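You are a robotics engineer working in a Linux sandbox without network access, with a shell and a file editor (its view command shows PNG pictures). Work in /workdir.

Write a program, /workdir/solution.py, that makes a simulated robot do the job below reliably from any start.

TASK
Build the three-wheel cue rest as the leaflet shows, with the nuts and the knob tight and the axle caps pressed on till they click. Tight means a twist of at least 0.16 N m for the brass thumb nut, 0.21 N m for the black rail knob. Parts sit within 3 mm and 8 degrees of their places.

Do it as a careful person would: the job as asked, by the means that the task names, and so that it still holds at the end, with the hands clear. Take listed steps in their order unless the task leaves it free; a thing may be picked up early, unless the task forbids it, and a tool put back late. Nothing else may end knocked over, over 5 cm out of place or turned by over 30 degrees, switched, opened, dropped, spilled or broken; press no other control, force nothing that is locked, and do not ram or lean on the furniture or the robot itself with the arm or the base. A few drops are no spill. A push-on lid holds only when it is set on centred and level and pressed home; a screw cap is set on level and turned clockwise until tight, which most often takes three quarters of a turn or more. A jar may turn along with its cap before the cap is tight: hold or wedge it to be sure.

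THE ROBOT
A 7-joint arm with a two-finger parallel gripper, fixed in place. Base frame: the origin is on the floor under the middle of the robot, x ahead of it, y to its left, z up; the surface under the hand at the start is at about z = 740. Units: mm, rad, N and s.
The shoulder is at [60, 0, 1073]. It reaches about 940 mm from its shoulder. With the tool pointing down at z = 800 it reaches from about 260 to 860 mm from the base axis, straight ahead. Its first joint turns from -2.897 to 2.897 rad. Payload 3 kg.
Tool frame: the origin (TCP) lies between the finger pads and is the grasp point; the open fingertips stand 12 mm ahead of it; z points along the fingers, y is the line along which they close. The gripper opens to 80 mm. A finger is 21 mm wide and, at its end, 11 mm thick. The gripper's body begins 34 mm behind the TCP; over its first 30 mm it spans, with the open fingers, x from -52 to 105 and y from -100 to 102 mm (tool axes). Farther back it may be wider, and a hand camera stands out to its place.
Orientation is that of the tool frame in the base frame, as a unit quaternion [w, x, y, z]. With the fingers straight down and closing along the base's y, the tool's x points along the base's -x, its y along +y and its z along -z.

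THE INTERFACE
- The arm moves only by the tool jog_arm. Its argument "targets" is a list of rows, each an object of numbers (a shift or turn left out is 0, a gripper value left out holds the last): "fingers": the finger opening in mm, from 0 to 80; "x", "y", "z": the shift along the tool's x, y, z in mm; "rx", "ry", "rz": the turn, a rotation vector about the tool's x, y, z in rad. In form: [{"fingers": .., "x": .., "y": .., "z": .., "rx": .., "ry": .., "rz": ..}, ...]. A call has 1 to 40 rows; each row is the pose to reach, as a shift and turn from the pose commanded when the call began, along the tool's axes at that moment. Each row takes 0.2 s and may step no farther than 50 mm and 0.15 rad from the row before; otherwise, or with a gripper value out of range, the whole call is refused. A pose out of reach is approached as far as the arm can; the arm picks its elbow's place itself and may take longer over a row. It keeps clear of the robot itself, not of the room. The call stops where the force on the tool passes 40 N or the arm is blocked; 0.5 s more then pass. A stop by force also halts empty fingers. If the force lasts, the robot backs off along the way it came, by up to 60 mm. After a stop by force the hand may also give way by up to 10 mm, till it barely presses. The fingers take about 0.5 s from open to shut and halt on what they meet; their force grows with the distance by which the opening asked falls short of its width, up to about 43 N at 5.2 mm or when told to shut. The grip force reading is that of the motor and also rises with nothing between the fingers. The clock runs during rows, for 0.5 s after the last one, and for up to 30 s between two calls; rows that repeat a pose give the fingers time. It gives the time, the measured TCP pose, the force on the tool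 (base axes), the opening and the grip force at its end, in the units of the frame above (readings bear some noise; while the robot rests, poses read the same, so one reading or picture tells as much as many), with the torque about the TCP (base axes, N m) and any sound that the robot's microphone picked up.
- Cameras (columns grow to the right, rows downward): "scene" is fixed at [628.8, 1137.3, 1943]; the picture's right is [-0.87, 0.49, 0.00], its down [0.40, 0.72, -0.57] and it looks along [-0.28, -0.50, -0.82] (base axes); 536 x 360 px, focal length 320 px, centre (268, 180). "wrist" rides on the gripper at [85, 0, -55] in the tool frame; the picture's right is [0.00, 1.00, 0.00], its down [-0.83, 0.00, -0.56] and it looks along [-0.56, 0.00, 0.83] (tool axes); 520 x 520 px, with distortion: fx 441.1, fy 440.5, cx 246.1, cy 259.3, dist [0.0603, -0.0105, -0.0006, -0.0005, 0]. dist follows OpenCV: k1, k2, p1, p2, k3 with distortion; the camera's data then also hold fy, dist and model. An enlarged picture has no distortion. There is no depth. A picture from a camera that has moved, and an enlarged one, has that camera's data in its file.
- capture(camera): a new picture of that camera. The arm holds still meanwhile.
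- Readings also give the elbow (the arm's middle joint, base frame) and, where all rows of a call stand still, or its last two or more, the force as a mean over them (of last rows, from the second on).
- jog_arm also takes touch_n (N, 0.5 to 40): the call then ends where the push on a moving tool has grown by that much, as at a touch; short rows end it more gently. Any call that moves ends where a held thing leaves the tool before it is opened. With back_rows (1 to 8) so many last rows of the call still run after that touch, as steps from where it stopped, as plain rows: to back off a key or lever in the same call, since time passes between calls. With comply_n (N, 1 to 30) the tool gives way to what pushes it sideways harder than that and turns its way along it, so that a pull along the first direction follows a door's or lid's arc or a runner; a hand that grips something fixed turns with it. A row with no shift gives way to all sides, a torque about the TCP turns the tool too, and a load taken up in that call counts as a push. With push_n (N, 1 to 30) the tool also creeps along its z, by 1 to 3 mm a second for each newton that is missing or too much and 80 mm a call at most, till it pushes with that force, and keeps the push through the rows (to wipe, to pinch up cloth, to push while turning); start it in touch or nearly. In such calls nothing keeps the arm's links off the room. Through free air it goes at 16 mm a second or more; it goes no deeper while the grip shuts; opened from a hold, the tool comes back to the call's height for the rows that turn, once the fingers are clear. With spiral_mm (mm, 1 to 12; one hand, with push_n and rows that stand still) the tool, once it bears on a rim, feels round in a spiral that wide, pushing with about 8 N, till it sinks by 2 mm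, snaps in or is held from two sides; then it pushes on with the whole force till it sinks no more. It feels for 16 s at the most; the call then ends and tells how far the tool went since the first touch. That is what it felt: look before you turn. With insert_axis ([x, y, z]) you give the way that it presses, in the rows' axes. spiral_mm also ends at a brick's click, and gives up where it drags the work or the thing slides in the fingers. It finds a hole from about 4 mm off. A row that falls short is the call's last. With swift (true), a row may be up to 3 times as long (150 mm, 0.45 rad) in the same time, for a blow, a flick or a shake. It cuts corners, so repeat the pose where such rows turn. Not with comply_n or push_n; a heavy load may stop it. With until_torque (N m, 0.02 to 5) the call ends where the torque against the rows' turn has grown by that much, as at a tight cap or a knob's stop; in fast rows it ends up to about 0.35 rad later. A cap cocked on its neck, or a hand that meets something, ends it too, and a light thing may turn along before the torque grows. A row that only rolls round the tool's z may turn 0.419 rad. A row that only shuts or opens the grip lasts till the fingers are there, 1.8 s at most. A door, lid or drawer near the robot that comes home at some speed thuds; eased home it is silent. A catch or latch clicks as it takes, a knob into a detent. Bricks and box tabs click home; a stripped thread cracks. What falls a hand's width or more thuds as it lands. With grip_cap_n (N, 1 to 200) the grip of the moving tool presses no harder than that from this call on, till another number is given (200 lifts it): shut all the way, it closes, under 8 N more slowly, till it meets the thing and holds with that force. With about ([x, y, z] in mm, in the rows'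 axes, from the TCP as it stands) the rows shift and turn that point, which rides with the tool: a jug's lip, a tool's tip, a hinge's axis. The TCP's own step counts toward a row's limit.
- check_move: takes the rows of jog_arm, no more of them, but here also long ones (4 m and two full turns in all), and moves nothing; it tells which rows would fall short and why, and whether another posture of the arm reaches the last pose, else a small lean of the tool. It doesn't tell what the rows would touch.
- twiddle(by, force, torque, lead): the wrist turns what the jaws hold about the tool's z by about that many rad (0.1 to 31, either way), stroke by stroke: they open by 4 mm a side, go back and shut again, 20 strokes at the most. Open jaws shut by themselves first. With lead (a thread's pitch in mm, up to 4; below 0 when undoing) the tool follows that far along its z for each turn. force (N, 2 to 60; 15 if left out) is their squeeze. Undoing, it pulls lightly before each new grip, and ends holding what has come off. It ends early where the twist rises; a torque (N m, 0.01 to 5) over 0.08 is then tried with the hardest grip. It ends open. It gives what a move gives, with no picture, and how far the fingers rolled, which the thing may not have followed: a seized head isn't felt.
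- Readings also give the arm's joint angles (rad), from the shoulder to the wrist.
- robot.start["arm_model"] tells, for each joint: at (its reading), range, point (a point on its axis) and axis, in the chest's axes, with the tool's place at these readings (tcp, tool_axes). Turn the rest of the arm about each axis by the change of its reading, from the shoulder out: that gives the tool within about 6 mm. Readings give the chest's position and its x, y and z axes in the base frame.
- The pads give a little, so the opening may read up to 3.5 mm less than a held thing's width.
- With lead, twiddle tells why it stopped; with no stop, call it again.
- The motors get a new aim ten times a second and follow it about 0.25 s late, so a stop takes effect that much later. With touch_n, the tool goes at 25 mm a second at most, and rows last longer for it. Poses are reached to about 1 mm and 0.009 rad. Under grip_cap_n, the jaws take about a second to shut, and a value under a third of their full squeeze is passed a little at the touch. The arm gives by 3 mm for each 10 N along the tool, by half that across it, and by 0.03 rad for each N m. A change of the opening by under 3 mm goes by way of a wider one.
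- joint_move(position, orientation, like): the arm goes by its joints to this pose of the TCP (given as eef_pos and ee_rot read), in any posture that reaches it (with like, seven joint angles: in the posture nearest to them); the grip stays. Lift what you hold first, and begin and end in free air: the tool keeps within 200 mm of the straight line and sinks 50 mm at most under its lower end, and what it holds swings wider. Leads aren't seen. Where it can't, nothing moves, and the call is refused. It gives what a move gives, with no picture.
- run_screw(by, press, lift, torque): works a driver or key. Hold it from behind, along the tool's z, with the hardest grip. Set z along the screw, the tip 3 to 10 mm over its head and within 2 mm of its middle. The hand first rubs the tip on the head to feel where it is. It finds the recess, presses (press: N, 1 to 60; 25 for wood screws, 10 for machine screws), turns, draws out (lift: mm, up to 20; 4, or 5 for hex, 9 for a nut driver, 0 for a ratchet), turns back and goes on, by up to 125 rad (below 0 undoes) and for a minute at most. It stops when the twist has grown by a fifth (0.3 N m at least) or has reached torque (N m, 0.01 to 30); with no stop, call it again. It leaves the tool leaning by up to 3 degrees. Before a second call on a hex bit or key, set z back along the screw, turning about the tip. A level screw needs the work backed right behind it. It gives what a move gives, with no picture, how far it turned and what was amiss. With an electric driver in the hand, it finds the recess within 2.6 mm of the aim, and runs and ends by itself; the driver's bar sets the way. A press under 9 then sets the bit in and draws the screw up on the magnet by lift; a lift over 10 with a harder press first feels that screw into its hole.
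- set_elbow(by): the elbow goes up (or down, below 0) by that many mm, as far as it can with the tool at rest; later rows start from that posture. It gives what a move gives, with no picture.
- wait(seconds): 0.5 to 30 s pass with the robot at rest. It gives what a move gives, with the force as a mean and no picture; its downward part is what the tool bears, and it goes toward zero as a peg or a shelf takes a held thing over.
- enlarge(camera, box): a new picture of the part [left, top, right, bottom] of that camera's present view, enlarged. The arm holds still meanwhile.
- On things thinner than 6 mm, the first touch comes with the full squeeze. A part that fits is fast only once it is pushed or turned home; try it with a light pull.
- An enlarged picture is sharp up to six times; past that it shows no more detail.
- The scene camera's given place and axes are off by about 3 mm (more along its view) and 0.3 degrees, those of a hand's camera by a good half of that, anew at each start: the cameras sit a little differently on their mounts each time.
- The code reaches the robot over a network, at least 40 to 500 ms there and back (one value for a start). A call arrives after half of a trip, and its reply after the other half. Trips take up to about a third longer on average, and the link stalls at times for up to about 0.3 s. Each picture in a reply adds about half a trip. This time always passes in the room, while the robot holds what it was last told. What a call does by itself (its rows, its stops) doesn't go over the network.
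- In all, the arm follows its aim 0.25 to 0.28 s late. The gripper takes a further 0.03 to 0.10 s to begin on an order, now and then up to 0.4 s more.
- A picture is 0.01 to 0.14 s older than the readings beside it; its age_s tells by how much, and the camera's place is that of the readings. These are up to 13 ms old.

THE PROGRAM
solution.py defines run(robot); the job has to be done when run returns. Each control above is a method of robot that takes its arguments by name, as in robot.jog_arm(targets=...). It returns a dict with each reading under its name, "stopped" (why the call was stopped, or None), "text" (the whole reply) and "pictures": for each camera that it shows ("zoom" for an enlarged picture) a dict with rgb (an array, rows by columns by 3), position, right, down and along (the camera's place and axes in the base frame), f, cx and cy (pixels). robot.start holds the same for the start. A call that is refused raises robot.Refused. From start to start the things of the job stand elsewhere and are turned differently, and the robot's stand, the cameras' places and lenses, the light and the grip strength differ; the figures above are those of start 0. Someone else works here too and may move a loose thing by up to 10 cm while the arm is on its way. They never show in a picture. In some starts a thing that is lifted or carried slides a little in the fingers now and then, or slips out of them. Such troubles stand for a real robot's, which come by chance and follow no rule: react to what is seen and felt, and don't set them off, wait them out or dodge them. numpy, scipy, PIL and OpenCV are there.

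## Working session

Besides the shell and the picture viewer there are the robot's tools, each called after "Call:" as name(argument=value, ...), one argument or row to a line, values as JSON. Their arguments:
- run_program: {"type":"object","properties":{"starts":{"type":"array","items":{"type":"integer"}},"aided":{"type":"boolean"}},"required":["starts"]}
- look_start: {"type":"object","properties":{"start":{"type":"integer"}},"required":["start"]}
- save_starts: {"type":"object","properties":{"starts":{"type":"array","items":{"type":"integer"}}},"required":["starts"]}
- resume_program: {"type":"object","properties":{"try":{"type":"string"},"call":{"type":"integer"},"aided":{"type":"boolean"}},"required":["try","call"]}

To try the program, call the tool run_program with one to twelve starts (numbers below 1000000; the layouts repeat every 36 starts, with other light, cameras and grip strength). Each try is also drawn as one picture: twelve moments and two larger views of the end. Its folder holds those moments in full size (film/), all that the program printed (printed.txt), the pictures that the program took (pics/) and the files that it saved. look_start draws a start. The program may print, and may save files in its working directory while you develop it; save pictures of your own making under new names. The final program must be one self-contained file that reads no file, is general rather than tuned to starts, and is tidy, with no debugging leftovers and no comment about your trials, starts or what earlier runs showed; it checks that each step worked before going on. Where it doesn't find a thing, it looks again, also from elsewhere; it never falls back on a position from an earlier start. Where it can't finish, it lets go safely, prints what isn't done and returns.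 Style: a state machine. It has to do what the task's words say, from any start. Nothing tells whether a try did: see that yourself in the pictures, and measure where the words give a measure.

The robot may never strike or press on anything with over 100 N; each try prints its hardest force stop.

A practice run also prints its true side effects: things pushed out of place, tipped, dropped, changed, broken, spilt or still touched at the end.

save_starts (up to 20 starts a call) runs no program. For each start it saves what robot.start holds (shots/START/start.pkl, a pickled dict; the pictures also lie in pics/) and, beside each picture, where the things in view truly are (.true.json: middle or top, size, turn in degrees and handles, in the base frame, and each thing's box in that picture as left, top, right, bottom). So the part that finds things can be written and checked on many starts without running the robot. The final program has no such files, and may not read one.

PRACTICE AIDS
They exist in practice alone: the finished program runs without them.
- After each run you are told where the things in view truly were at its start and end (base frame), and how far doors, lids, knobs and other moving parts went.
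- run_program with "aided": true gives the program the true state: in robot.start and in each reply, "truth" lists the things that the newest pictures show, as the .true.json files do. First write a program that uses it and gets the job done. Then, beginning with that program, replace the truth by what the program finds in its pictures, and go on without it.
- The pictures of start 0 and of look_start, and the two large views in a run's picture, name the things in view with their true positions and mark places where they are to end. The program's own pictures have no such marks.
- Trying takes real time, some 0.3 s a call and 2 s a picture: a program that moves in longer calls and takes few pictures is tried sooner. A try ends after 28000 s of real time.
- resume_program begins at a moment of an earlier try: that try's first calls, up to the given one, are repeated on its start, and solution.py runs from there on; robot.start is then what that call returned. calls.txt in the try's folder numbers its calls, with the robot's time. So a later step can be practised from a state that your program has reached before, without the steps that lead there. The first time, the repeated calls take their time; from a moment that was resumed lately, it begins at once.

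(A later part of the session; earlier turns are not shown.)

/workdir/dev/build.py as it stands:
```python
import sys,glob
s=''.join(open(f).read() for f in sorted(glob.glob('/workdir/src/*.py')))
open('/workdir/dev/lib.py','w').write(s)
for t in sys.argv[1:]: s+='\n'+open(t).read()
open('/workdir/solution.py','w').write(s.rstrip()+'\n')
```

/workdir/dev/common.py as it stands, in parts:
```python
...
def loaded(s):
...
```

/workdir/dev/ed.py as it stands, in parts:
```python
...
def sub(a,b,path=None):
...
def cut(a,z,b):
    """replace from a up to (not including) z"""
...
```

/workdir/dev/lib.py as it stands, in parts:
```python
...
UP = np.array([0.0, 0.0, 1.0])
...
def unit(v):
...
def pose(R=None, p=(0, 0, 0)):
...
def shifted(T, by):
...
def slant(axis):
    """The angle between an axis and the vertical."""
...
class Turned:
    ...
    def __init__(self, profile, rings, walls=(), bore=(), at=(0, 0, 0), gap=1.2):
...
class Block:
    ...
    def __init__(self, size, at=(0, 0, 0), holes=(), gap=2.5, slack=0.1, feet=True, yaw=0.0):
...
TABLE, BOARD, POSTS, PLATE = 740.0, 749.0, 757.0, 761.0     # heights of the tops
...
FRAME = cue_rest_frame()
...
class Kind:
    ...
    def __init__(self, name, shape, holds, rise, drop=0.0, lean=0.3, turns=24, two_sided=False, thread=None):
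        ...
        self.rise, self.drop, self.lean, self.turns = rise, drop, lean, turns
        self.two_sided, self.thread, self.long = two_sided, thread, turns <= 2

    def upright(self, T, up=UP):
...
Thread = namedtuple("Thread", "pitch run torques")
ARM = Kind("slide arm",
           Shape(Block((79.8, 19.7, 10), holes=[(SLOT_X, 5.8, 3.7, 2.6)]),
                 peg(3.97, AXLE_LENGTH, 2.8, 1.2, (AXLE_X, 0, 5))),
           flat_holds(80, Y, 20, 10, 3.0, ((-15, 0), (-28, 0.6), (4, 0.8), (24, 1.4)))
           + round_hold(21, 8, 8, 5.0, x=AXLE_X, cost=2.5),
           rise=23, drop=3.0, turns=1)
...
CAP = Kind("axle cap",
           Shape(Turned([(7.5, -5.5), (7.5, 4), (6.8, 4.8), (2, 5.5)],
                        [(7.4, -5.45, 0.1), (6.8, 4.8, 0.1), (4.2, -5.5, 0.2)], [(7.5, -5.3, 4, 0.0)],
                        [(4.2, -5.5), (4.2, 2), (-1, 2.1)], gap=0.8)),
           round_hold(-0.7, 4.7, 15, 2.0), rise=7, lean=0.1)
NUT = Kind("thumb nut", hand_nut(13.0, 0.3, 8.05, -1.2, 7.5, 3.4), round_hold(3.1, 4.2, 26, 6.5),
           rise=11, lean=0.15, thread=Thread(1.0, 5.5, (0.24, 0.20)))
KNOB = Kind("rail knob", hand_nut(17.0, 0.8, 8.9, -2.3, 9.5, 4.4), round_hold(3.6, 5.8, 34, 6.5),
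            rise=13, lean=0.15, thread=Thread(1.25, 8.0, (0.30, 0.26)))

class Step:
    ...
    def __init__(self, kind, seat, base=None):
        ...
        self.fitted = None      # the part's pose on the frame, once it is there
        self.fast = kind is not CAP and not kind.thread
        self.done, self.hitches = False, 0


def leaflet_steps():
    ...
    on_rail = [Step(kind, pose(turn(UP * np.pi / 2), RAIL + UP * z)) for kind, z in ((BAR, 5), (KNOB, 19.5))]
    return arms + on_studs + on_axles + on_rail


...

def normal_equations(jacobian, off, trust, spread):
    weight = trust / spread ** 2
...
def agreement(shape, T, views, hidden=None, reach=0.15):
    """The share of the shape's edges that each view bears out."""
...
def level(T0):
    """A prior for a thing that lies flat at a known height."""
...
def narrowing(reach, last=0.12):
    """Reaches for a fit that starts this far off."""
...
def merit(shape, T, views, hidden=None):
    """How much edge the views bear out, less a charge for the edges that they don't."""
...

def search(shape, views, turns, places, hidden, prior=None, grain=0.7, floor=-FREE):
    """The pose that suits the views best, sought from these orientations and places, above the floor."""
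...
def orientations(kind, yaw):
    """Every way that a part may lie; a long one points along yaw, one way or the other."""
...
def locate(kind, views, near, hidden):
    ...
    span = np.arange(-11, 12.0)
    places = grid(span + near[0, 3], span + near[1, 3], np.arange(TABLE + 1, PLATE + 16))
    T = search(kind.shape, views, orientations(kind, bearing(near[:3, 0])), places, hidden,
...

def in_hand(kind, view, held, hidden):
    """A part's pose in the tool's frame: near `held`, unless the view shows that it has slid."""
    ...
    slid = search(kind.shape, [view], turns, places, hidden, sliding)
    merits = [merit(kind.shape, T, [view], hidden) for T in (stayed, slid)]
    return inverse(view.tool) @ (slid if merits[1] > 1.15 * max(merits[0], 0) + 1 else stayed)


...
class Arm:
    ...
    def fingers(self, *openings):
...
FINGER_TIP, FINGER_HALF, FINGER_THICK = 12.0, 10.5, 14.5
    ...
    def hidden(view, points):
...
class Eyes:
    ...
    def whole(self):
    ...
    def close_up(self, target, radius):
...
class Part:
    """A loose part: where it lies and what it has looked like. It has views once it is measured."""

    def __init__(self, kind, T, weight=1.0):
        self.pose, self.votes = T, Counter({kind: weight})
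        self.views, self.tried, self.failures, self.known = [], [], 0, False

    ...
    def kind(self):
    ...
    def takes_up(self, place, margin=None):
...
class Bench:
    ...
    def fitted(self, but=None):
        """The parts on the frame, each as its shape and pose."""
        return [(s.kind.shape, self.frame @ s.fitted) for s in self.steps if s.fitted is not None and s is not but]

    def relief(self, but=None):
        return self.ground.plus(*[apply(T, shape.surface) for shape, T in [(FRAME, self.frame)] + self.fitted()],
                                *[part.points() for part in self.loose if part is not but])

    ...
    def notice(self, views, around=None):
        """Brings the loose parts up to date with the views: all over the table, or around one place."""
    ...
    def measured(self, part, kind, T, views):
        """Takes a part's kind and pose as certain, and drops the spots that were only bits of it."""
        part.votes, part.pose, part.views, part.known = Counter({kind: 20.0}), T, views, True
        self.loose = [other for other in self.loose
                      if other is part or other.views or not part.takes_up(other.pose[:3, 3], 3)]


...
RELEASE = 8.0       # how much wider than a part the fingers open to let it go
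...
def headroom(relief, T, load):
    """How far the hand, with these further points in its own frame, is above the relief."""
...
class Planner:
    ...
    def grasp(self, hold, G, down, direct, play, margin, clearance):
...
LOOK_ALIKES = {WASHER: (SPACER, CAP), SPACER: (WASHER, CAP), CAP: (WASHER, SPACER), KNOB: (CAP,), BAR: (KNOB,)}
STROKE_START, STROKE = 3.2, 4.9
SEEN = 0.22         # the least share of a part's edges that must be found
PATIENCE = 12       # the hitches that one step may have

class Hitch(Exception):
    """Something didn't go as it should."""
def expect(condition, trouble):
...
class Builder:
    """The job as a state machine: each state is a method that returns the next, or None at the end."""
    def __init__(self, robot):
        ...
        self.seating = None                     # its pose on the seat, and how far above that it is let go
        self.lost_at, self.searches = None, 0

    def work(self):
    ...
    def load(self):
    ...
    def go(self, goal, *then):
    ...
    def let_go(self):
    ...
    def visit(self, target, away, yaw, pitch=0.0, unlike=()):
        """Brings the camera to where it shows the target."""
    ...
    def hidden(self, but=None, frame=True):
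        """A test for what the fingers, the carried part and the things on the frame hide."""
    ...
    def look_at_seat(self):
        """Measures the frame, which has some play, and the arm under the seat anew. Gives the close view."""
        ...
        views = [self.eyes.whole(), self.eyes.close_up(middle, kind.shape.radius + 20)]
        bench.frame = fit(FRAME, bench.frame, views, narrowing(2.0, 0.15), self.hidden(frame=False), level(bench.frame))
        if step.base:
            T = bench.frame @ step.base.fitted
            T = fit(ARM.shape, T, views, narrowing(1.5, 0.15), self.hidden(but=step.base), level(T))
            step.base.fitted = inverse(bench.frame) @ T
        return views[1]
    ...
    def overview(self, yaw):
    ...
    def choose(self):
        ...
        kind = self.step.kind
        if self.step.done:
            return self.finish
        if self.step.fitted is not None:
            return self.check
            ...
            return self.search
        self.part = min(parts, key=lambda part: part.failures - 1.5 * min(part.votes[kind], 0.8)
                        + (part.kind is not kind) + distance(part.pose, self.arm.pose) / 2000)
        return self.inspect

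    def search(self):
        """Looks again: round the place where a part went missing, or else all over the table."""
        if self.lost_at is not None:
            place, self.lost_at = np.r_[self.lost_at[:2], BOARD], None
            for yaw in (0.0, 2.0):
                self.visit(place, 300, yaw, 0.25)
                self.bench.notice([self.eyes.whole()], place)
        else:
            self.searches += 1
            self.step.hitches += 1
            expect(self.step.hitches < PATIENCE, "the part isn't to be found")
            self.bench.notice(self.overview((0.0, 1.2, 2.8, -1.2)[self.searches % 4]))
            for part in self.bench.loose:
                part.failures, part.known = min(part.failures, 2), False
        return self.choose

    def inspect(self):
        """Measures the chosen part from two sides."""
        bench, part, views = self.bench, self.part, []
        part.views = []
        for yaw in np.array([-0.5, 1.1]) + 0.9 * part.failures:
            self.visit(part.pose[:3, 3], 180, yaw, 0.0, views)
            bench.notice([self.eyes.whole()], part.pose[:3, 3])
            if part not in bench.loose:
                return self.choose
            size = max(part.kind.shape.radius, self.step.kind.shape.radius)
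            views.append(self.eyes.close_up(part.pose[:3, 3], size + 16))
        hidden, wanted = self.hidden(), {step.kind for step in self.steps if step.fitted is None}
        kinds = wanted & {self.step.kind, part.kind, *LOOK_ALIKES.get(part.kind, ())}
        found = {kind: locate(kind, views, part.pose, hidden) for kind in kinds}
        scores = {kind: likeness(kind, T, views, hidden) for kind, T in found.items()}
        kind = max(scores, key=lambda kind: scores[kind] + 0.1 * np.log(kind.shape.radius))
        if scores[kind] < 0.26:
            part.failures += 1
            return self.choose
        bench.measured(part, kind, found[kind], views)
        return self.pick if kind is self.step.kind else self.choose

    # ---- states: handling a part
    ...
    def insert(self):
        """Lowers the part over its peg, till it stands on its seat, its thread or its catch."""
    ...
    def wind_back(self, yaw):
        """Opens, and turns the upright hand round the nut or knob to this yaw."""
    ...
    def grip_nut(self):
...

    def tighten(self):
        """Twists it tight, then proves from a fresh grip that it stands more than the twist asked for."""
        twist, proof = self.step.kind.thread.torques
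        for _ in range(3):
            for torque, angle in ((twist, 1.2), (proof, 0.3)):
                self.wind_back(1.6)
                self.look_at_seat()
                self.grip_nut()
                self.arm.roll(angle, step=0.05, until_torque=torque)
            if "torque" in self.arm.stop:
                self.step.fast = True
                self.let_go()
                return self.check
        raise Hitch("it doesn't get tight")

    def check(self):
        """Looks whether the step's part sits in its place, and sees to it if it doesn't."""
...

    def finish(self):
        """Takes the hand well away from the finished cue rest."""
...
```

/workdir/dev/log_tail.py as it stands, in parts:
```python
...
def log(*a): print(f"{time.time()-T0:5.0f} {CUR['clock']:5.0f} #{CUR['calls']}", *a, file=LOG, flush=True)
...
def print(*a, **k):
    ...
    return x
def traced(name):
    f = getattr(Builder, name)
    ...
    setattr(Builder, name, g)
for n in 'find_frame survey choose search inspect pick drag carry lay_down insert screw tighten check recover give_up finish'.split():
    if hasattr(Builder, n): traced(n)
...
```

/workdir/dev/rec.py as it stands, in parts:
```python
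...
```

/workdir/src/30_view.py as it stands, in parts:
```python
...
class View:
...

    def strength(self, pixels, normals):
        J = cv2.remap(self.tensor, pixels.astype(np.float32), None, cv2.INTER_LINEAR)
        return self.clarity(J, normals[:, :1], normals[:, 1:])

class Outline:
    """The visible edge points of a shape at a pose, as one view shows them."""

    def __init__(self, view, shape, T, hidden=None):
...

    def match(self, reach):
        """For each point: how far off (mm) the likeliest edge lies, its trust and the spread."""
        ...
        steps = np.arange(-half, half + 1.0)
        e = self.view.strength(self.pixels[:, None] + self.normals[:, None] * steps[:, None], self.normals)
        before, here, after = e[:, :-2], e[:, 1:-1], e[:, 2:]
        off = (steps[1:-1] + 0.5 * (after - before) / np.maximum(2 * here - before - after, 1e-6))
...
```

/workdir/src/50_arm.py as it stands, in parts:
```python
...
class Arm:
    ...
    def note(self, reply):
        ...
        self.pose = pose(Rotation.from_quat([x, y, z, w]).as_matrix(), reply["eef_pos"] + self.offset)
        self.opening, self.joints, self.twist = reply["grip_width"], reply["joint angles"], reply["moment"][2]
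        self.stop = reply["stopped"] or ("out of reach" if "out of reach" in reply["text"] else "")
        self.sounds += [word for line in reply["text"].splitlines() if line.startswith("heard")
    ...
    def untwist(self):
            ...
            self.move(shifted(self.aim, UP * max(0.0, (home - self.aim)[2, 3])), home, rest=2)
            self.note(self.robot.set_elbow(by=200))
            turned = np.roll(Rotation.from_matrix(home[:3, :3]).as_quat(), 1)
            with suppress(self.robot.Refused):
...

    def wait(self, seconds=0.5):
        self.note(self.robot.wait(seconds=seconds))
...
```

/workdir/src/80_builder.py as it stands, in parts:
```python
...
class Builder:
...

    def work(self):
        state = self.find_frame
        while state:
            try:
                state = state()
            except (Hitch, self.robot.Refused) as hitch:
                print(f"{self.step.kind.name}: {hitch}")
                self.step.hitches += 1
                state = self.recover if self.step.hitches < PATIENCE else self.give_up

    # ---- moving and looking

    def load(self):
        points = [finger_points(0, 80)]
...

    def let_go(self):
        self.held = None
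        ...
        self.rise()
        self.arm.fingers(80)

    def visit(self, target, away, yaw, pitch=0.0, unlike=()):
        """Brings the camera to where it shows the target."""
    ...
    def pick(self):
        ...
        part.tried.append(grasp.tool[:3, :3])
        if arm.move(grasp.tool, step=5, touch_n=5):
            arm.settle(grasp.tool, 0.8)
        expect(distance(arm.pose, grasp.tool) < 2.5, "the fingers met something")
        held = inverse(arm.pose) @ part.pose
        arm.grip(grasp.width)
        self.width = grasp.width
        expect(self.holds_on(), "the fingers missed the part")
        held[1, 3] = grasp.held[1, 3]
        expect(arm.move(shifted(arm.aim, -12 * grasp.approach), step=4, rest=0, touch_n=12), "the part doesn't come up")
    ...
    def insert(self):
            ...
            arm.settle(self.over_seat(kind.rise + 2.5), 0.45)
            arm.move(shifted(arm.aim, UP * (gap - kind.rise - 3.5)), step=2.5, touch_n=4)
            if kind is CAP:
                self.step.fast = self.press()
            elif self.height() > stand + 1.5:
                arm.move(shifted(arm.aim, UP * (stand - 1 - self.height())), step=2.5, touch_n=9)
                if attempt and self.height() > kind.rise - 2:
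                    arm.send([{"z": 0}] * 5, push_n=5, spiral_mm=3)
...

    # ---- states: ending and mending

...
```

View /workdir/runs/018_start10/film.png

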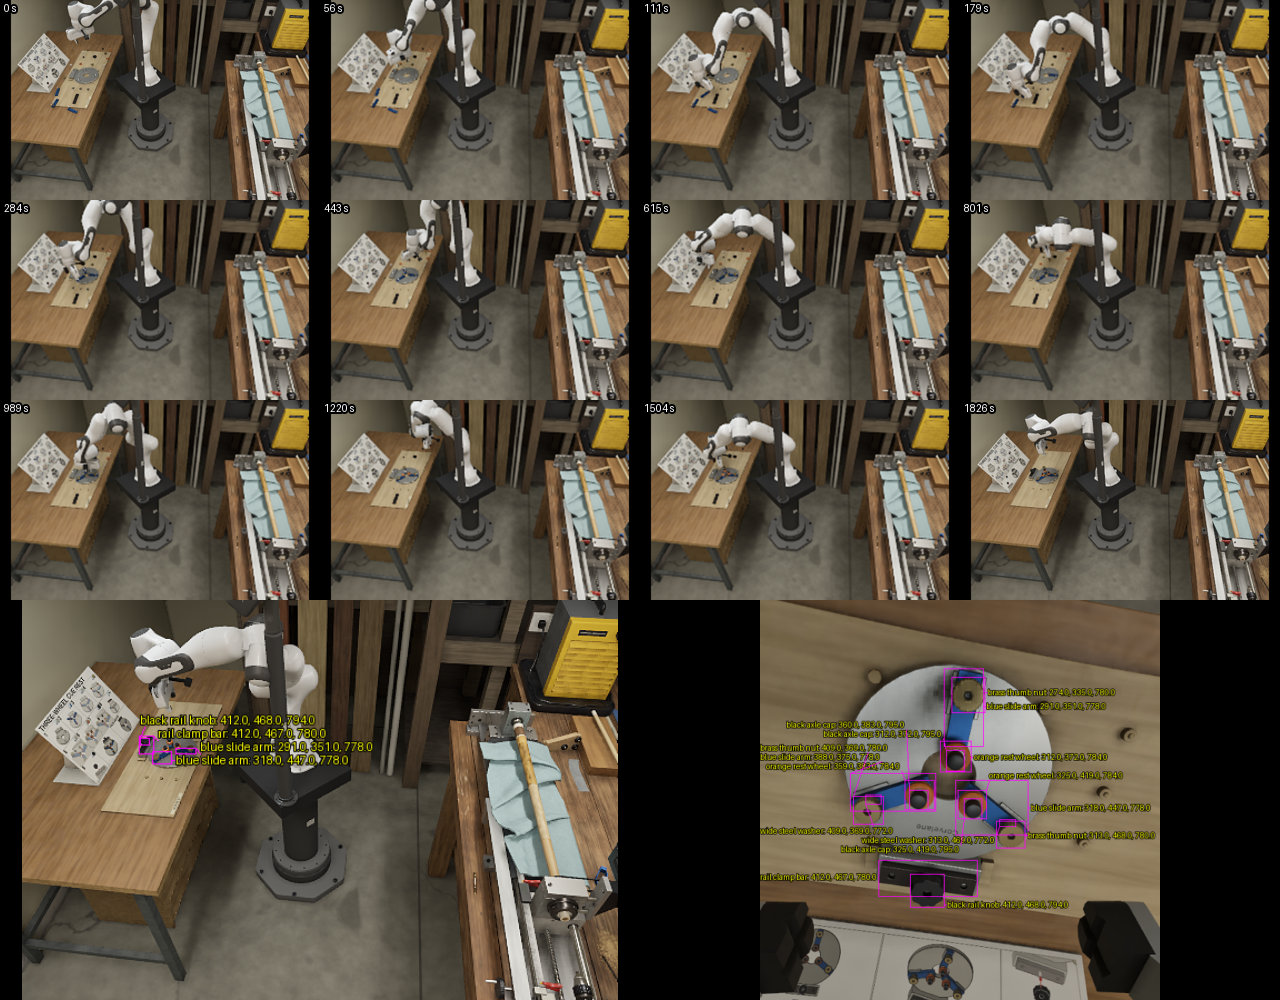

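```bash
cd /workdir; cat > tmp/p1.py <<'EOF'
import sys; sys.path.insert(0,'/workdir/dev')
from ed import *
sub('''        self.opening, self.joints, self.twist = reply["grip_width"], reply["joint angles"], reply["moment"][2]
''','''        self.opening, self.joints = reply["grip_width"], reply["joint angles"]
''')
sub('''            self.note(self.robot.set_elbow(by=200))
''','')
sub("thread=Thread(1.0, 5.5, (0.24, 0.20))","thread=Thread(1.0, 5.5, (0.24, 0.22, 0.20))")
sub("thread=Thread(1.25, 8.0, (0.30, 0.26))","thread=Thread(1.25, 8.0, (0.30, 0.27, 0.25))")
cut('''    def tighten(self):''','''    def check(self):''','''    def tighten(self):
        """Twists it till it has stood more than the twist asked for, twice in one grip."""
        for torque in self.step.kind.thread.torques:
            self.wind_back(TWIST_START)
            self.look_at_seat()
            self.grip_nut()
            if self.arm.twist(1.3, torque) and self.arm.twist(0.9, torque):
                self.step.fast = True
                self.let_go()
                return self.check
        raise Hitch("it doesn't get tight")

''')
sub('''    def wait(self, seconds=0.5):''','''    def twist(self, angle, torque):
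        """Turns slowly, by this angle at most; true if the torque was reached."""
        self.roll(angle, step=0.05, until_torque=torque)
        return "torque" in self.stop

    def wait(self, seconds=0.5):''')
sub("STROKE_START, STROKE = 3.2, 4.9\n","STROKE_START, STROKE, TWIST_START = 3.2, 4.9, 1.6\n")
sub('''def search(shape, views, turns''','''def refit(shape, T, about, views, hidden):
    """The pose of a flat-lying thing that may have slid by some millimetres and turned a little about a point."""
    shifts, (x, y, _) = np.linspace(-4.2, 4.2, 15), apply(inverse(T), about)
    dx, dy, yaw = grid(shifts, shifts, np.linspace(-0.072, 0.072, 13)).T
    steps = np.c_[dx + yaw * y, dy - yaw * x, np.zeros((len(yaw), 3)), yaw]
    stayed = fit(shape, T, views, narrowing(1.5, 0.15), hidden, level(T))
    outline = Outline(views[0], shape, T, hidden)
    if len(outline.pixels) < 20:
        return stayed
    scores = (outline.strengths(outline.jacobian @ steps.T / outline.pixel[:, None]) ** 2).sum(0)
    slid = fit(shape, nudged(T, steps[scores.argmax()]), views, narrowing(0.8, 0.15), hidden, level(T))
    return likelier(shape, stayed, slid, views, hidden)


def search(shape, views, turns''')
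sub('''def refit(shape''','''def likelier(shape, expected, other, views, hidden):
    """The expected pose, unless the views speak clearly for the other."""
    merits = [merit(shape, T, views, hidden) for T in (expected, other)]
    return other if merits[1] > 1.15 * max(merits[0], 0) + 1 else expected


def refit(shape''')
sub('''    merits = [merit(kind.shape, T, [view], hidden) for T in (stayed, slid)]
    return inverse(view.tool) @ (slid if merits[1] > 1.15 * max(merits[0], 0) + 1 else stayed)
''','''    return inverse(view.tool) @ likelier(kind.shape, stayed, slid, [view], hidden)
''')
sub('''    def match(self, reach):''','''    def strengths(self, steps):
        """How clear an edge there is so many pixels off each point, along its normal."""
        pixels = self.pixels[:, None] + self.normals[:, None] * steps[..., None]
        J = cv2.remap(self.view.tensor, pixels.astype(np.float32), None, cv2.INTER_LINEAR)
        return self.view.clarity(J, self.normals[:, :1], self.normals[:, 1:])

    def match(self, reach):''')
sub('''        e = self.view.strength(self.pixels[:, None] + self.normals[:, None] * steps[:, None], self.normals)
''','''        e = self.strengths(steps)
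''')
cut('''
    def strength(self, pixels, normals):''','''

class Outline''','')
sub('''        bench.frame = fit(FRAME, bench.frame, views, narrowing(2.0, 0.15), self.hidden(frame=False), level(bench.frame))
        if step.base:
            T = bench.frame @ step.base.fitted
            T = fit(ARM.shape, T, views, narrowing(1.5, 0.15), self.hidden(but=step.base), level(T))
''','''        bench.frame = refit(FRAME, bench.frame, middle, views, self.hidden(frame=False))
        if step.base:
            T = refit(ARM.shape, bench.frame @ step.base.fitted, middle, views, self.hidden(but=step.base))
''')
EOF
python3 tmp/p1.py && python3 dev/build.py && cd dev && python3 -c "
from common import *
P,m,tr,F,B=loaded(4)
print([(l if not isinstance(l,tuple) else l) for l,p,t in P])
"; sed -n 60,70p /workdir/src/30_view.py
```

```text
[('seek', 0), ('frame', 0), ('survey', -300), ('survey', -300), ('survey', -300), ('survey', -300), ('survey', -300), ('survey', 0), ('survey', 0), ('survey', 0), ('survey', 0), ('survey', 0), ('survey', 300), ('survey', 300), ('survey', 300), ('survey', 300), ('survey', 300), ('frame', -1.3), ('frame', 1.2), ('frame', 2.9), ('part', 'white nylon spacer', (np.float64(542.0), np.float64(-364.0), np.float64(744.0)), 0.8), ('part', 'white nylon spacer', (np.float64(542.0), np.float64(-364.0), np.float64(744.0)), 0.8), ('part', 'white nylon spacer', (np.float64(542.0), np.float64(-364.0), np.float64(744.0)), -0.8), ('part', 'white nylon spacer', (np.float64(542.0), np.float64(-364.0), np.float64(744.0)), -0.8), ('part', 'brass thumb nut', (np.float64(652.0), np.float64(-341.0), np.float64(748.0)), -0.8), ('part', 'brass thumb nut', (np.float64(652.0), np.float64(-341.0), np.float64(748.0)), -0.8), ('part', 'brass thumb nut', (np.float64(652.0), np.float64(-341.0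), np.float64(748.0)), 0.8), ('part', 'brass thumb nut', (np.float64(652.0), np.float64(-341.0), np.float64(748.0)), 0.8), ('part', 'white nylon spacer', (np.float64(455.0), np.float64(-237.0), np.float64(753.0)), 0.8), ('part', 'white nylon spacer', (np.float64(455.0), np.float64(-237.0), np.float64(753.0)), 0.8), ('part', 'white nylon spacer', (np.float64(455.0), np.float64(-237.0), np.float64(753.0)), -0.8), ('part', 'white nylon spacer', (np.float64(455.0), np.float64(-237.0), np.float64(753.0)), -0.8), ('part', 'black axle cap', (np.float64(517.0), np.float64(-185.0), np.float64(754.0)), -0.8), ('part', 'black axle cap', (np.float64(517.0), np.float64(-185.0), np.float64(754.0)), -0.8), ('part', 'black axle cap', (np.float64(517.0), np.float64(-185.0), np.float64(754.0)), 0.8), ('part', 'black axle cap', (np.float64(517.0), np.float64(-185.0), np.float64(754.0)), 0.8), ('part', 'orange rest wheel', (np.float64(423.0), np.float64(-140.0), np.float64(745.0)), 0.8), ('part', 'orange rest wheel', (np.float64(423.0), np.float64(-140.0), np.float64(745.0)), 0.8), ('part', 'orange rest wheel', (np.float64(423.0), np.float64(-140.0), np.float64(745.0)), -0.8), ('part', 'orange rest wheel', (np.float64(423.0), np.float64(-140.0), np.float64(745.0)), -0.8), ('part', 'black rail knob', (np.float64(593.0), np.float64(-139.0), np.float64(758.0)), -0.8), ('part', 'black rail knob', (np.float64(593.0), np.float64(-139.0), np.float64(758.0)), -0.8), ('part', 'black rail knob', (np.float64(593.0), np.float64(-139.0), np.float64(758.0)), 0.8), ('part', 'black rail knob', (np.float64(593.0), np.float64(-139.0), np.float64(758.0)), 0.8), ('part', 'orange rest wheel', (np.float64(436.0), np.float64(-84.0), np.float64(751.0)), 0.8), ('part', 'orange rest wheel', (np.float64(436.0), np.float64(-84.0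), np.float64(751.0)), 0.8), ('part', 'orange rest wheel', (np.float64(436.0), np.float64(-84.0), np.float64(751.0)), -0.8), ('part', 'orange rest wheel', (np.float64(436.0), np.float64(-84.0), np.float64(751.0)), -0.8), ('part', 'black axle cap', (np.float64(742.0), np.float64(-7.0), np.float64(745.0)), -0.8), ('part', 'black axle cap', (np.float64(742.0), np.float64(-7.0), np.float64(745.0)), -0.8), ('part', 'black axle cap', (np.float64(742.0), np.float64(-7.0), np.float64(745.0)), 0.8), ('part', 'black axle cap', (np.float64(742.0), np.float64(-7.0), np.float64(745.0)), 0.8), ('part', 'blue slide arm', (np.float64(421.0), np.float64(178.0), np.float64(757.0)), 0.8), ('part', 'blue slide arm', (np.float64(421.0), np.float64(178.0), np.float64(757.0)), 0.8), ('part', 'blue slide arm', (np.float64(421.0), np.float64(178.0), np.float64(757.0)), -0.8), ('part', 'blue slide arm', (np.float64(421.0), np.float64(178.0), np.float64(757.0)), -0.8), ('part', 'wide steel washer', (np.float64(615.0), np.float64(250.0), np.float64(758.0)), -0.8), ('part', 'wide steel washer', (np.float64(615.0), np.float64(250.0), np.float64(758.0)), -0.8), ('part', 'wide steel washer', (np.float64(615.0), np.float64(250.0), np.float64(758.0)), 0.8), ('part', 'wide steel washer', (np.float64(615.0), np.float64(250.0), np.float64(758.0)), 0.8), ('part', 'rail clamp bar', (np.float64(447.0), np.float64(400.0), np.float64(754.0)), 0.8), ('part', 'rail clamp bar', (np.float64(447.0), np.float64(400.0), np.float64(754.0)), 0.8), ('part', 'rail clamp bar', (np.float64(447.0), np.float64(400.0), np.float64(754.0)), -0.8), ('part', 'rail clamp bar', (np.float64(447.0), np.float64(400.0), np.float64(754.0)), -0.8), ('part', 'blue slide arm', (np.float64(564.0), np.float64(427.0), np.float64(766.0)), -0.8),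 ('part', 'blue slide arm', (np.float64(564.0), np.float64(427.0), np.float64(766.0)), -0.8), ('part', 'blue slide arm', (np.float64(564.0), np.float64(427.0), np.float64(766.0)), 0.8), ('part', 'blue slide arm', (np.float64(564.0), np.float64(427.0), np.float64(766.0)), 0.8)]

    def from_grid(self, image, origin):
        return cv2.warpPerspective(image, self.homography(origin), tuple(self.size))

    def to_grid(self, image, origin, size):
        return cv2.warpPerspective(image, self.homography(origin), (int(size[1]), int(size[0])),
                                   flags=cv2.INTER_LINEAR | cv2.WARP_INVERSE_MAP)

    def shows(self, pixels, border=2):
        return ((pixels > border) & (pixels < self.size - 1 - border)).all(-1)
```

```bash
cd /workdir; cat > tmp/p2.py <<'EOF'
import sys; sys.path.insert(0,'/workdir/dev')
from ed import *
sub('''def normal_equations(''','''def blank(view, things):
    """Wipes the edges of these things, each a shape and its pose, out of the view."""
    keep = np.ones(view.tensor.shape[:2], np.uint8)
    for shape, T in things:
        o = Outline(view, shape, T)
        runs, widths = o.normals[:, ::-1] * [-2, 2] / o.pixel[:, None], (1 + 2 * o.slack) / o.pixel + 2
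        for pixel, run, width in zip(o.pixels, runs, widths):
            cv2.line(keep, *np.round([pixel - run, pixel + run]).astype(int), 0, int(width))
    view.tensor *= keep[..., None]
    return view


def normal_equations(''')
sub('''np.arange(TABLE + 1, PLATE + 16))''','''np.arange(TABLE + 1, near[2, 3] + 25))''')
sub('''def in_hand(kind''','''def guess(kind, view, middle, span):
    """The likeliest pose of a part within the span of a place, from one view from above."""
    yaws, ticks = np.arange(0, np.pi, 0.35) if kind.long else [0.0], np.arange(-span, span)
    return search(kind.shape, [view], [R for yaw in yaws for R in orientations(kind, yaw)],
                  middle + grid(ticks, ticks, [0]), behind_fingers, grain=1.5 if kind.long else 1.0)


def in_hand(kind''')
sub('''    def __init__(self, kind, T, weight=1.0):
        self.pose, self.votes = T, Counter({kind: weight})
''','''    def __init__(self, kind, T, weight=1.0, guessed=False):
        self.pose, self.votes, self.guessed = T, Counter({kind: weight}), guessed
''')
sub('''        """Takes a part's kind and pose as certain, and drops the spots that were only bits of it."""
        part.votes, part.pose, part.views, part.known = Counter({kind: 20.0}), T, views, True
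        self.loose = [other for other in self.loose
                      if other is part or other.views or not part.takes_up(other.pose[:3, 3], 3)]
''','''        """Takes a part's kind and pose as certain. Drops the guesses, and the spots that were only bits of it."""
        part.votes, part.pose, part.views, part.known, part.guessed = Counter({kind: 20.0}), T, views, True, False
        self.loose = [other for other in self.loose if other is part or other.views
                      or not (other.guessed or part.takes_up(other.pose[:3, 3], 3))]
''')
sub('''        return [(s.kind.shape, self.frame @ s.fitted) for s in self.steps if s.fitted is not None and s is not but]
''','''        return [(s.kind.shape, self.frame @ s.fitted) for s in self.steps if s.fitted is not None and s is not but]

    def built(self):
        return [(FRAME, self.frame)] + self.fitted()
''')
sub('''for shape, T in [(FRAME, self.frame)] + self.fitted()],''','''for shape, T in self.built()],''')
sub('''        self.part = min(parts, key=lambda part: part.failures - 1.5 * min(part.votes[kind], 0.8)
''','''        self.part = min(parts, key=lambda part: part.failures - 1.5 * min(part.votes[kind], 0.8) - 3 * part.guessed
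''')
cut('''    def search(self):''','''    def inspect(self):''','''    def search(self):
        """Looks again: round the place where a part went missing, or else all over the table."""
        bench, place, self.lost_at = self.bench, self.lost_at, None
        if place is not None:
            place = np.r_[place[:2], BOARD]
            for yaw in (0.0, 2.0):
                self.visit(place, 300, yaw, 0.25)
                bench.notice([self.eyes.whole()], place)
            return self.comb if np.linalg.norm(place - bench.frame[:3, 3]) < 220 else self.choose
        self.searches += 1
        self.step.hitches += 1
        expect(self.step.hitches < PATIENCE, "the part isn't to be found")
        bench.notice(self.overview((0.0, 1.2, 2.8, -1.2)[self.searches % 4]))
        for part in bench.loose:
            part.failures, part.known = min(part.failures, 2), False
        return self.choose if self.searches % 2 else self.comb

    def comb(self):
        """Goes over the frame, patch by patch, for the outline of a part that may have fallen onto it."""
        bench, kind, guesses = self.bench, self.step.kind, []
        middle, count = bench.frame @ pose(None, (10, 0, 8)), 2 if kind.long else 4
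        self.visit(middle[:3, 3], 380, 0.7 * (self.step.hitches % 4), 0.45)
        bench.frame = refit(FRAME, bench.frame, middle[:3, 3], [self.eyes.close_up(middle[:3, 3], 130)],
                            self.hidden(frame=False))
        span = 124 / count
        ticks = (2 * np.arange(count) + 1 - count) * span
        for place in middle[:3, 3] + grid(ticks, ticks, [0]):
            view = blank(self.eyes.close_up(place, span + kind.shape.radius + 4), bench.built())
            T = guess(kind, view, place, span + 1)
            guesses.append(Part(kind, T, agreement(kind.shape, T, [view], reach=0.3)[0], guessed=True))
        guesses.sort(key=lambda part: -part.votes[kind])
        bench.loose += [part for part in guesses[:3] if part.votes[kind] > SEEN]
        return self.choose

''')
sub('''            views.append(self.eyes.close_up(part.pose[:3, 3], size + 16))
''','''            views.append(blank(self.eyes.close_up(part.pose[:3, 3], size + 16), bench.built()))
''')
sub('''            part.failures += 1
            return self.choose
        bench.measured''','''            part.failures += 1
            if part.guessed:
                bench.loose.remove(part)
            return self.choose
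        bench.measured''')
sub("PATIENCE = 12 ","PATIENCE = 16 ")
sub('''        self.lost_at, self.searches = None, 0
''','''        self.lost_at, self.searches, self.reviewed = None, 0, False
''')
sub('''        if self.step.done:
            return self.finish
''','''        if self.step.done:
            return self.finish if self.reviewed else self.review
''')
sub('''    def finish(self):''','''    def review(self):
        """Has the topmost parts checked once more, as later work may have disturbed them."""
        self.reviewed = True
        for step in self.steps[:-1]:
            step.done = step.kind not in (NUT, CAP)
        return self.choose

    def finish(self):''')
EOF
python3 tmp/p2.py
cat > dev/e_drop.py <<'EOF'
import os
_carry = Builder.carry
SEED = int(os.getcwd().split('start')[-1])
RNG = np.random.default_rng(SEED + CUR.get('salt', 0))
TODO = {3 * k + int(RNG.integers(3)) for k in range(6)} | {18 + SEED % 2}
def carry(self):
    i = self.steps.index(self.step)
    if i in TODO:
        TODO.remove(i)
        seat = self.bench.seat(self.step)[:3, 3]; arm = self.arm
        u = unit((arm.pose[:3, 3] - seat) * [1, 1, 0])
        for _ in range(50):
            p = seat + u * RNG.uniform(0, 110) + np.r_[RNG.normal(0, 8, 2), 0]
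            if np.linalg.norm(p - self.bench.frame[:3, 3]) < 105: break
        G = pose(arm.aim[:3, :3], p); G = shifted(G, UP * (5 - headroom(self.bench.skyline, G, self.load())))
        if self.go(G):
            arm.fingers(self.width + 14); arm.wait(1.5); self.eyes.whole()
            ts = [t for t in CUR['truth'] if t['name'].endswith(self.step.kind.name.split()[-1])]
            log('    XDROP from', apply(inverse(self.bench.frame), p)[:2], 'now', [(apply(inverse(self.bench.frame), t['centre']).round().tolist(), t.get('tilt')) for t in ts])
            arm.fingers(0)
            raise Hitch('test drop')
    return _carry(self)
Builder.carry = carry
EOF
python3 - <<'EOF'
p='/workdir/dev/log_tail.py'; s=open(p).read()
s=s.replace("choose search inspect","choose search comb review inspect")
s=s.replace("def traced(name):","""_guess = guess
def guess(kind, view, middle, span):
    T = _guess(kind, view, middle, span); a = agreement(kind.shape, T, [view], reach=0.3)[0]
    if a > 0.2: log('    guess %.2f' % a, apply(inverse(CUR['b'].bench.frame), T[:3, 3]).round(), 'tilt %.0f' % np.degrees(slant(T[:3, 2])), true_near(kind, box_mid(kind, T)))
    record('guess', kind, [view], near=middle, span=span, out=T)
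    return T
def traced(name):""")
open(p,'w').write(s)
EOF
python3 dev/build.py dev/log_tail.py dev/e_drop.py; python3 -c "import solution" ; rm -f log.txt; python3 -m pyflakes dev/lib.py 2>&1 | head
grep -h " base " runs/018_start*/log.txt | sed 's/.*base//' | tr -d '[]' | python3 -c "
import sys,numpy as np
a=np.array([list(map(float,l.split())) for l in sys.stdin]); print(len(a),a.mean(0),a.std(0),np.abs(a).max(0))"
```

```text
python3.13: No module named pyflakes
256 [-0.33058594 -0.00414062  0.00671875] [1.35199478 0.59041104 1.19896447] [3.97 3.62 6.4 ]Traceback (most recent call last):
  File "<string>", line 1, in <module>
    import solution
  File "/workdir/solution.py", line 2183, in <module>
    SEED = int(os.getcwd().split('start')[-1])
ValueError: invalid literal for int() with base 10: '/workdir'
```

```bash
cd /workdir; cat > tmp/b.py <<'EOF'
import sys; sys.path.insert(0,'/workdir/dev')
from rec import *
np.set_printoptions(precision=1,suppress=True,linewidth=200)
steps=leaflet_steps()
for s in (1,3,4,5,6,9,10,14,18):
    st=recs(f'018_start{s}','state.pkl')
    first=[next(x['steps'][i][0] for x in st if x['steps'][i][2]) for i in range(3)]
    last=[st[-1]['steps'][i][0] for i in range(3)]
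    print(s,*[f"{difference(steps[i].seat,first[i])[[0,1,5]]*[1,1,57]}->{difference(steps[i].seat,last[i])[[0,1,5]]*[1,1,57]}" for i in range(3)])
EOF
python3 tmp/b.py; cat shots/1/pics/*wrist*.true.json | head -c 1500; ls start0 start0/pics
```

```text
1 [ 1.  -0.3 -0.3]->[-1.5  0.3  0.9] [ 0.7  0.4 -0.1]->[ 0.8 -0.  -0.2] [-0.1  0.2  0.4]->[-1.3 -0.2  0.2]
3 [ 1.4 -0.4  0.1]->[ 0.3 -0.1  0.4] [ 0.2  0.8 -0.1]->[ 0.6  0.3 -0.4] [-0.3 -0.4 -0.1]->[-0.9 -0.1  0.6]
4 [-1.  -0.3  0.3]->[-0.8 -0.3  0.2] [-0.2 -0.1 -0.2]->[-0.  -0.3 -0.3] [-0.3 -0.2  0.2]->[-2.7 -0.2  0.9]
5 [-0.8 -0.4  0.8]->[ 1.3 -0.4 -0.5] [-0.   0.1  0.4]->[ 0.6 -0.1  0.2] [-0.4  0.3 -0.4]->[-0.4 -0.2 -0.9]
6 [-0.5 -0.6  0.5]->[-2.7  0.2 -1. ] [-0.1  0.1 -0.1]->[ 0.2 -0.4 -0.1] [ 0.7  0.4 -0.1]->[ 0.5  0.5 -0.1]
9 [ 0.5 -0.1  0.3]->[0.6 0.4 0.2] [ 0.4 -0.1  0.4]->[0.6 0.2 0.4] [0.9 0.2 0. ]->[1.3 0.1 0.1]
10 [-0.7 -0.3  0.6]->[-1.8 -0.2  0.8] [-0.3  0.7  0. ]->[-0.1  0.3  0.3] [0.6 0.1 0.2]->[-0.6  0.2 -0.3]
14 [-0.7  0.2 -0.3]->[-0.7  0.5  0.2] [-0.5  0.7 -0. ]->[-0.3  0.6 -0.1] [ 0.4  0.1 -0.4]->[-0.5 -0.1 -0.7]
18 [ 0.1 -0.3 -0.6]->[-1.3 -0.6 -0.2] [-0.3  0.1  0.3]->[2.5 0.5 0.1] [-0.9  0.5 -0.6]->[-2.6 -1.5 -0.5]
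{"time_s": 0.0, "things": [{"name": "blue slide arm", "centre": [71.0, 499.0, 766.0], "size": [80.0, 20.0, 35.0], "yaw": -60.0, "tilt": 0, "foot_top_z": [749.0, 784.0], "box": [223, 73, 331, 154]}, {"name": "wide steel washer", "centre": [102.0, 527.0, 758.0], "size": [19.0, 19.0, 2.0], "yaw": -45.0, "tilt": 0, "foot_top_z": [757.0, 759.0], "box": [297, 145, 323, 170]}, {"name": "orange rest wheel", "centre": [539.0, 327.0, 754.0], "size": [25.0, 25.0, 10.0], "yaw": -91.0, "tilt": 0, "foot_top_z": [749.0, 759.0], "box": [122, 458, 143, 476]}, {"name": "blue slide arm", "centre": [2.0, 712.0, 764.0], "size": [80.0, 20.0, 35.0], "yaw": -80.0, "tilt": 11, "foot_top_z": [740.0, 789.0]}, {"name": "wide steel washer", "centre": [145.0, 569.0, 758.0], "size": [19.0, 19.0, 2.0], "yaw": -45.0, "tilt": 0, "foot_top_z": [757.0, 759.0], "box": [344, 195, 369, 217]}, {"name": "white nylon spacer", "centre": [383.0, 181.0, 753.0], "size": [14.0, 14.0, 8.0], "yaw": 73.0, "tilt": 0, "foot_top_z": [749.0, 757.0], "box": [-26, 383, -8, 398]}, {"name": "orange rest wheel", "centre": [539.0, 186.0, 745.0], "size": [25.0, 25.0, 10.0], "yaw": -146.0, "tilt": 0, "foot_top_z": [740.0, 750.0]}, {"name": "blue slide arm", "centre": [136.0, 764.0, 766.0], "size": [80.0, 20.0, 35.0], "yaw": -140.0, "tilt": 0, "foot_top_z": [749.0, 784.0]}, {"name": "wide steel washer", "centre": [187.0, 612.0, 758.0], "size": [19.0, 19.0, 2.0], "yaw": -45.0, "tilt": 0, "foot_top_z": [757.0, 759.0], "box": [386, 238, 409start0:
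pics

start0/pics:
000_scene.json
000_scene.png
000_wrist.json
000_wrist.png
```

```bash
cd /workdir; cat > tmp/b2.py <<'EOF'
import sys; sys.path.insert(0,'/workdir/dev')
from rec import *
np.set_printoptions(precision=1,suppress=True,linewidth=200)
steps=leaflet_steps()
for s,i in ((6,0),(18,1),(18,2),(4,2),(1,0),(10,0)):
    R=recs(f'018_start{s}'); out=[]; last=None
    for r in R:
        if r['what']!='seat' or r['step']<=i: continue
        seat=r['frame']@steps[i].seat
        ts=[t for t in r['truth'] if t['name'].endswith('arm') and np.linalg.norm(np.array(t['centre'])-apply(seat,[0,0,12.5]))<10]
        if not ts: continue
        d=apply(inverse(seat),ts[0]['centre'])[:2]
        if last is None or np.abs(d-last).max()>0.9: out.append(f"s{r['step']}#{r['views'][0]['call']}{d}"); last=d
    print(s,i,' '.join(out))
EOF
python3 tmp/b2.py
```

```text
6 0 s1#124[-0.8  0.1] s3#209[-2.3 -0.2] s6#363[-2.6  0.7] s6#384[-2.7 -0.2] s8#529[-1.8 -0.3] s8#566[-3.1  0. ] s15#981[-2.1 -0.2] s17#1090[-3.1  0.2] s19#1232[-1.9  0.1] s19#1291[-2.3 -1.2] s19#1298[-2.5 -0.2]
18 1 s2#136[0.1 0.1] s4#225[2.9 0.1] s6#294[2.  0.6] s6#343[2.9 0.4] s17#1019[1.8 0.9] s17#1034[3.  0.1]
18 2 s3#174[-1.1  0.9] s5#260[-3.4  0.2] s6#294[-2.6 -0.8] s6#354[-3.5 -0.1] s7#396[-2.6  0.9] s8#553[-3.6  0.7] s17#1019[-4.7 -2.3] s17#1034[-3.8  0.4]
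4 2 s3#221[ 0.  -0.6] s5#308[-3.2 -0. ] s6#342[-2.9 -1.1] s6#379[-2.9  0.1] s6#395[-3.2 -1.4] s6#402[-2.6 -0.4] s7#514[-3.7 -1.3] s7#518[-3.4 -0.2] s8#686[-2.7 -1.4] s8#697[-3.1 -0.5] s8#785[-3.6  0.5] s8#834[-2.7 -0.1] s15#1153[-3.6 -0.7] s16#1299[-2.7 -0.8] s19#1513[-4.2 -1.7] s19#1527[-3.6 -0.4]
1 0 s1#123[ 0.8 -0.7] s3#204[-1.1 -0.5] s6#340[-2.2 -0.2] s6#356[-1.3 -1.2] s7#402[-1.2  0.1] s7#422[-2.2  0.7] s7#455[-1.2 -0.5] s7#462[-1.8  0.5] s8#502[-1.3 -0.8] s8#539[-0.9  0.3] s8#555[-2.3 -0.3] s19#1050[-1.4 -0.9] s19#1076[-1.8  0.7] s19#1109[-1.2 -0.5]
10 0 s1#144[-1.3 -0.4] s7#497[-2.2  0.2] s8#569[-2.  -1.1] s8#622[-1.4 -0. ] s10#696[-3.   0.5] s10#708[-2.   0.3] s16#992[-1.6 -0.9] s16#1012[-3.  -0.9] s16#1052[-1.9 -0.8] s19#1234[-1.8 -2.2] s19#1251[-1.4 -0.7]
```

View /workdir/start0/pics/000_wrist.png

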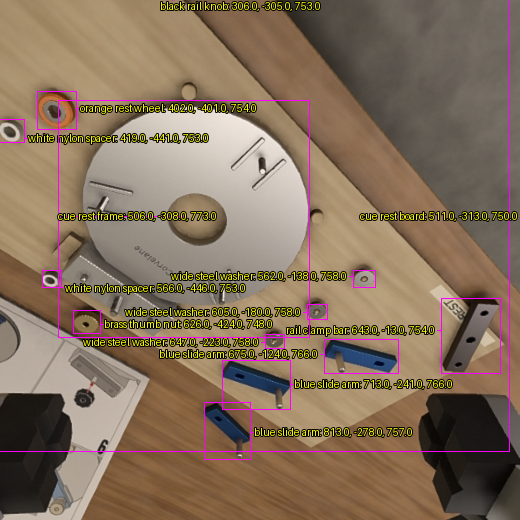

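```bash
cd /workdir; cat > tmp/p3.py <<'EOF'
import sys; sys.path.insert(0,'/workdir/dev')
from ed import *
sub('''            arm.move(shifted(arm.aim, UP * (gap - kind.rise - 3.5)), step=2.5, touch_n=4)
''','''            arm.move(shifted(arm.aim, UP * ((gap + 1 if gap else -1) - kind.rise - 2.5)), step=2.5, touch_n=4)
''')
sub('''            elif self.height() > stand + 1.5:
                arm.move(shifted(arm.aim, UP * (stand - 1 - self.height())), step=2.5, touch_n=9)
''','''            elif self.height() > stand + 2.5:
                arm.move(shifted(arm.aim, UP * (stand - self.height())), step=2.5, touch_n=9)
''')
cut('''    def review(self):''','''    def finish(self):''','')
sub("self.finish if self.reviewed else self.review","self.finish")
sub("self.lost_at, self.searches, self.reviewed = None, 0, False","self.lost_at, self.searches = None, 0")
sub('''        self.done, self.hitches = False, 0
''','''        self.done, self.hitches = False, 0
        self.disturbs = []      # earlier steps that are checked once more after this one
''')
sub('''    return arms + on_studs + on_axles + on_rail
''','''    for arm, washer in zip(arms, on_studs):
        washer.disturbs = [arm]
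    on_rail[-1].disturbs = [step for step in on_studs + on_axles if step.kind in (NUT, CAP)]
    return arms + on_studs + on_axles + on_rail
''')
cut('''    def check(self):''','''    # ---- states: ending and mending''','''    def check(self):
        """Looks whether the step's part sits in its place, and sees to it if it doesn't."""
        bench, step, views = self.bench, self.step, []
        for more in (0.0, 1.5, -1.5):
            self.visit(bench.seat(step)[:3, 3], 160, np.clip(posture(self.arm.aim)[0], -0.5, 2.0) + more, 0.0, views)
            views.append(self.look_at_seat())
            off = self.look_on_peg(views)
            if off is not None and np.linalg.norm(off[:3]) < 1.6 and np.linalg.norm(off[3:]) < 0.08 and step.fast:
                step.done = True
                for earlier in step.disturbs:
                    earlier.done = False
                return self.choose
        self.count_hitch("it doesn't sit in its place")
        if off is not None and step.kind.thread:
            return self.take_nut
        if off is not None and step.kind is ARM and off[2] < 1.5:
            return self.centre
        for later in self.steps[self.steps.index(step):]:
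            later.done = False
        T, step.fitted, step.fast = bench.frame @ step.fitted if off is not None else None, None, step.kind.rests
        if off is None:
            self.lost_at = bench.seat(step)[:3, 3]
            return self.search
        self.part = Part(step.kind, T)
        bench.loose.append(self.part)
        bench.measured(self.part, step.kind, T, views)
        return self.pick

    def take_nut(self):
        """Goes back to a nut or knob that is on its stud."""
        self.width = self.step.kind.holds[0].width
        self.arm.fingers(self.width + RELEASE)
        expect(self.go(shifted(self.round_nut(EASY_YAW), UP * 25)), "it is out of reach")
        self.grip_nut()
        return self.screw

    def centre(self):
        """Slides an arm along its slot, till the stud is in the middle."""
        arm, hold, T = self.arm, ARM.holds[0], self.bench.frame @ self.step.fitted
        place, self.width = apply(T, hold.middle) + UP * (FINGER_TIP - hold.depth), hold.width
        tools = sorted((pose(tool_axes(bearing(T[:3, 0]) + end), place) for end in (0, np.pi)), key=wrist_turn)
        arm.fingers(self.width + RELEASE)
        expect(any(self.go(shifted(G, UP * 35), G) for G in tools), "it is out of reach")
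        self.take(shifted(arm.aim, UP * -35))
        arm.settle(shifted(arm.pose, (self.bench.seat(self.step) - T)[:3, 3] * [1, 1, 0]), 0.6)
        self.let_go()
        return self.check

''')
sub('''        if arm.move(grasp.tool, step=5, touch_n=5):
            arm.settle(grasp.tool, 0.8)
        expect(distance(arm.pose, grasp.tool) < 2.5, "the fingers met something")
        held = inverse(arm.pose) @ part.pose
        arm.grip(grasp.width)
        self.width = grasp.width
        expect(self.holds_on(), "the fingers missed the part")
''','''        self.width = grasp.width
        held = inverse(self.take(grasp.tool)) @ part.pose
''')
sub('''    def let_go(self):''','''    def take(self, tool):
        """Feels its way to the tool pose and grips. Gives the pose at which the fingers shut."""
        arm = self.arm
        if arm.move(tool, step=5, touch_n=5):
            arm.settle(tool, 0.8)
        reached = arm.pose
        expect(distance(reached, tool) < 2.5, "the fingers met something")
        arm.grip(self.width)
        expect(self.holds_on(), "the fingers missed the part")
        return reached

    def let_go(self):''')
sub('''        self.fast = kind is not CAP and not kind.thread
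''','''        self.fast = kind.rests
''')
sub('''        self.two_sided, self.thread, self.long = two_sided, thread, turns <= 2
''','''        self.two_sided, self.thread = two_sided, thread
        self.long, self.rests = turns <= 2, drop > 0
''')
sub('''    # ---- moving and looking
''','''    def count_hitch(self, trouble):
        self.step.hitches += 1
        expect(self.step.hitches < PATIENCE, trouble)

    # ---- moving and looking
''')
sub('''        self.step.hitches += 1
        expect(self.step.hitches < PATIENCE, "the part isn't to be found")
''','''        self.count_hitch("the part isn't to be found")
''')
sub('''        arm.fingers(80)
        self.step.hitches += 1
''','''        arm.fingers(80)
        self.count_hitch("the part doesn't come to a handy place")
''')
sub('''        self.let_go()
        self.step.hitches += 1
''','''        self.let_go()
        self.count_hitch("the part can't be held as it must be")
''')
EOF
python3 tmp/p3.py; grep -n "def give_up" -A16 src/80_builder.py; sed -i 's/comb review inspect/comb centre take_nut inspect/' dev/log_tail.py
```

```text
490:    def give_up(self):
491-        """Lets go safely and tells what isn't done."""
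492-        left = Counter(step.kind.name for step in self.steps if not step.done)
493-        print("Not done:", ", ".join(f"{count} x {name}" for name, count in left.items()))
494-        try:
495-            if self.held is not None and self.holds_on():
496-                self.lay_down()
497-            elif self.bench:
498-                self.width = min(self.arm.opening, 80 - RELEASE)
499-                self.let_go()
500-        except (Hitch, self.robot.Refused) as hitch:
501-            print("The hand isn't clear:", hitch)
502-
503-    def finish(self):
504-        """Takes the hand well away from the finished cue rest."""
505-        self.visit(self.bench.frame[:3, 3], 330, 0.0)
506-        print("The cue rest is built.")
```

```bash
cd /workdir; cat > tmp/p4.py <<'EOF'
import sys,re; sys.path.insert(0,'/workdir/dev')
from ed import *
cut('''    def work(self):''','''    # ---- moving and looking''','''    def work(self):
        state = self.find_frame
        while state:
            if self.step.hitches >= PATIENCE:
                state = self.give_up
            try:
                state = state()
            except (Hitch, self.robot.Refused) as hitch:
                print(f"{self.step.kind.name}: {hitch}")
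                self.step.hitches += 1
                state = self.recover

''')
p='/workdir/src/80_builder.py'; s=open(p).read()
s=re.sub(r'self\.count_hitch\(".*"\)','self.step.hitches += 1',s); open(p,'w').write(s)
sub('''        T, step.fitted, step.fast = bench.frame @ step.fitted if off is not None else None, None, step.kind.rests
        if off is None:
            self.lost_at = bench.seat(step)[:3, 3]
            return self.search
        self.part = Part(step.kind, T)
        bench.loose.append(self.part)
        bench.measured(self.part, step.kind, T, views)
        return self.pick
''','''        fitted, step.fitted, step.fast = step.fitted, None, step.kind.rests
        if off is None:
            self.lost_at = bench.seat(step)[:3, 3]
            return self.search
        self.part = Part(step.kind, bench.frame @ fitted)
        bench.loose.append(self.part)
        bench.measured(self.part, step.kind, self.part.pose, views)
        return self.pick
''')
EOF
python3 tmp/p4.py; python3 dev/build.py dev/log_tail.py dev/e_drop.py; mkdir -p tmp/x_start3; cd tmp/x_start3; PYTHONPATH=/workdir python3 -c "import solution; print(solution.TODO)"; df -h /workdir | tail -1
```

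```text
/dev/vda        252G  1.9G   80G   3% /Traceback (most recent call last):
  File "<string>", line 1, in <module>
    import solution; print(solution.TODO)
    ^^^^^^^^^^^^^^^
  File "/workdir/solution.py", line 8, in <module>
    import cv2
ModuleNotFoundError: No module named 'cv2'
```

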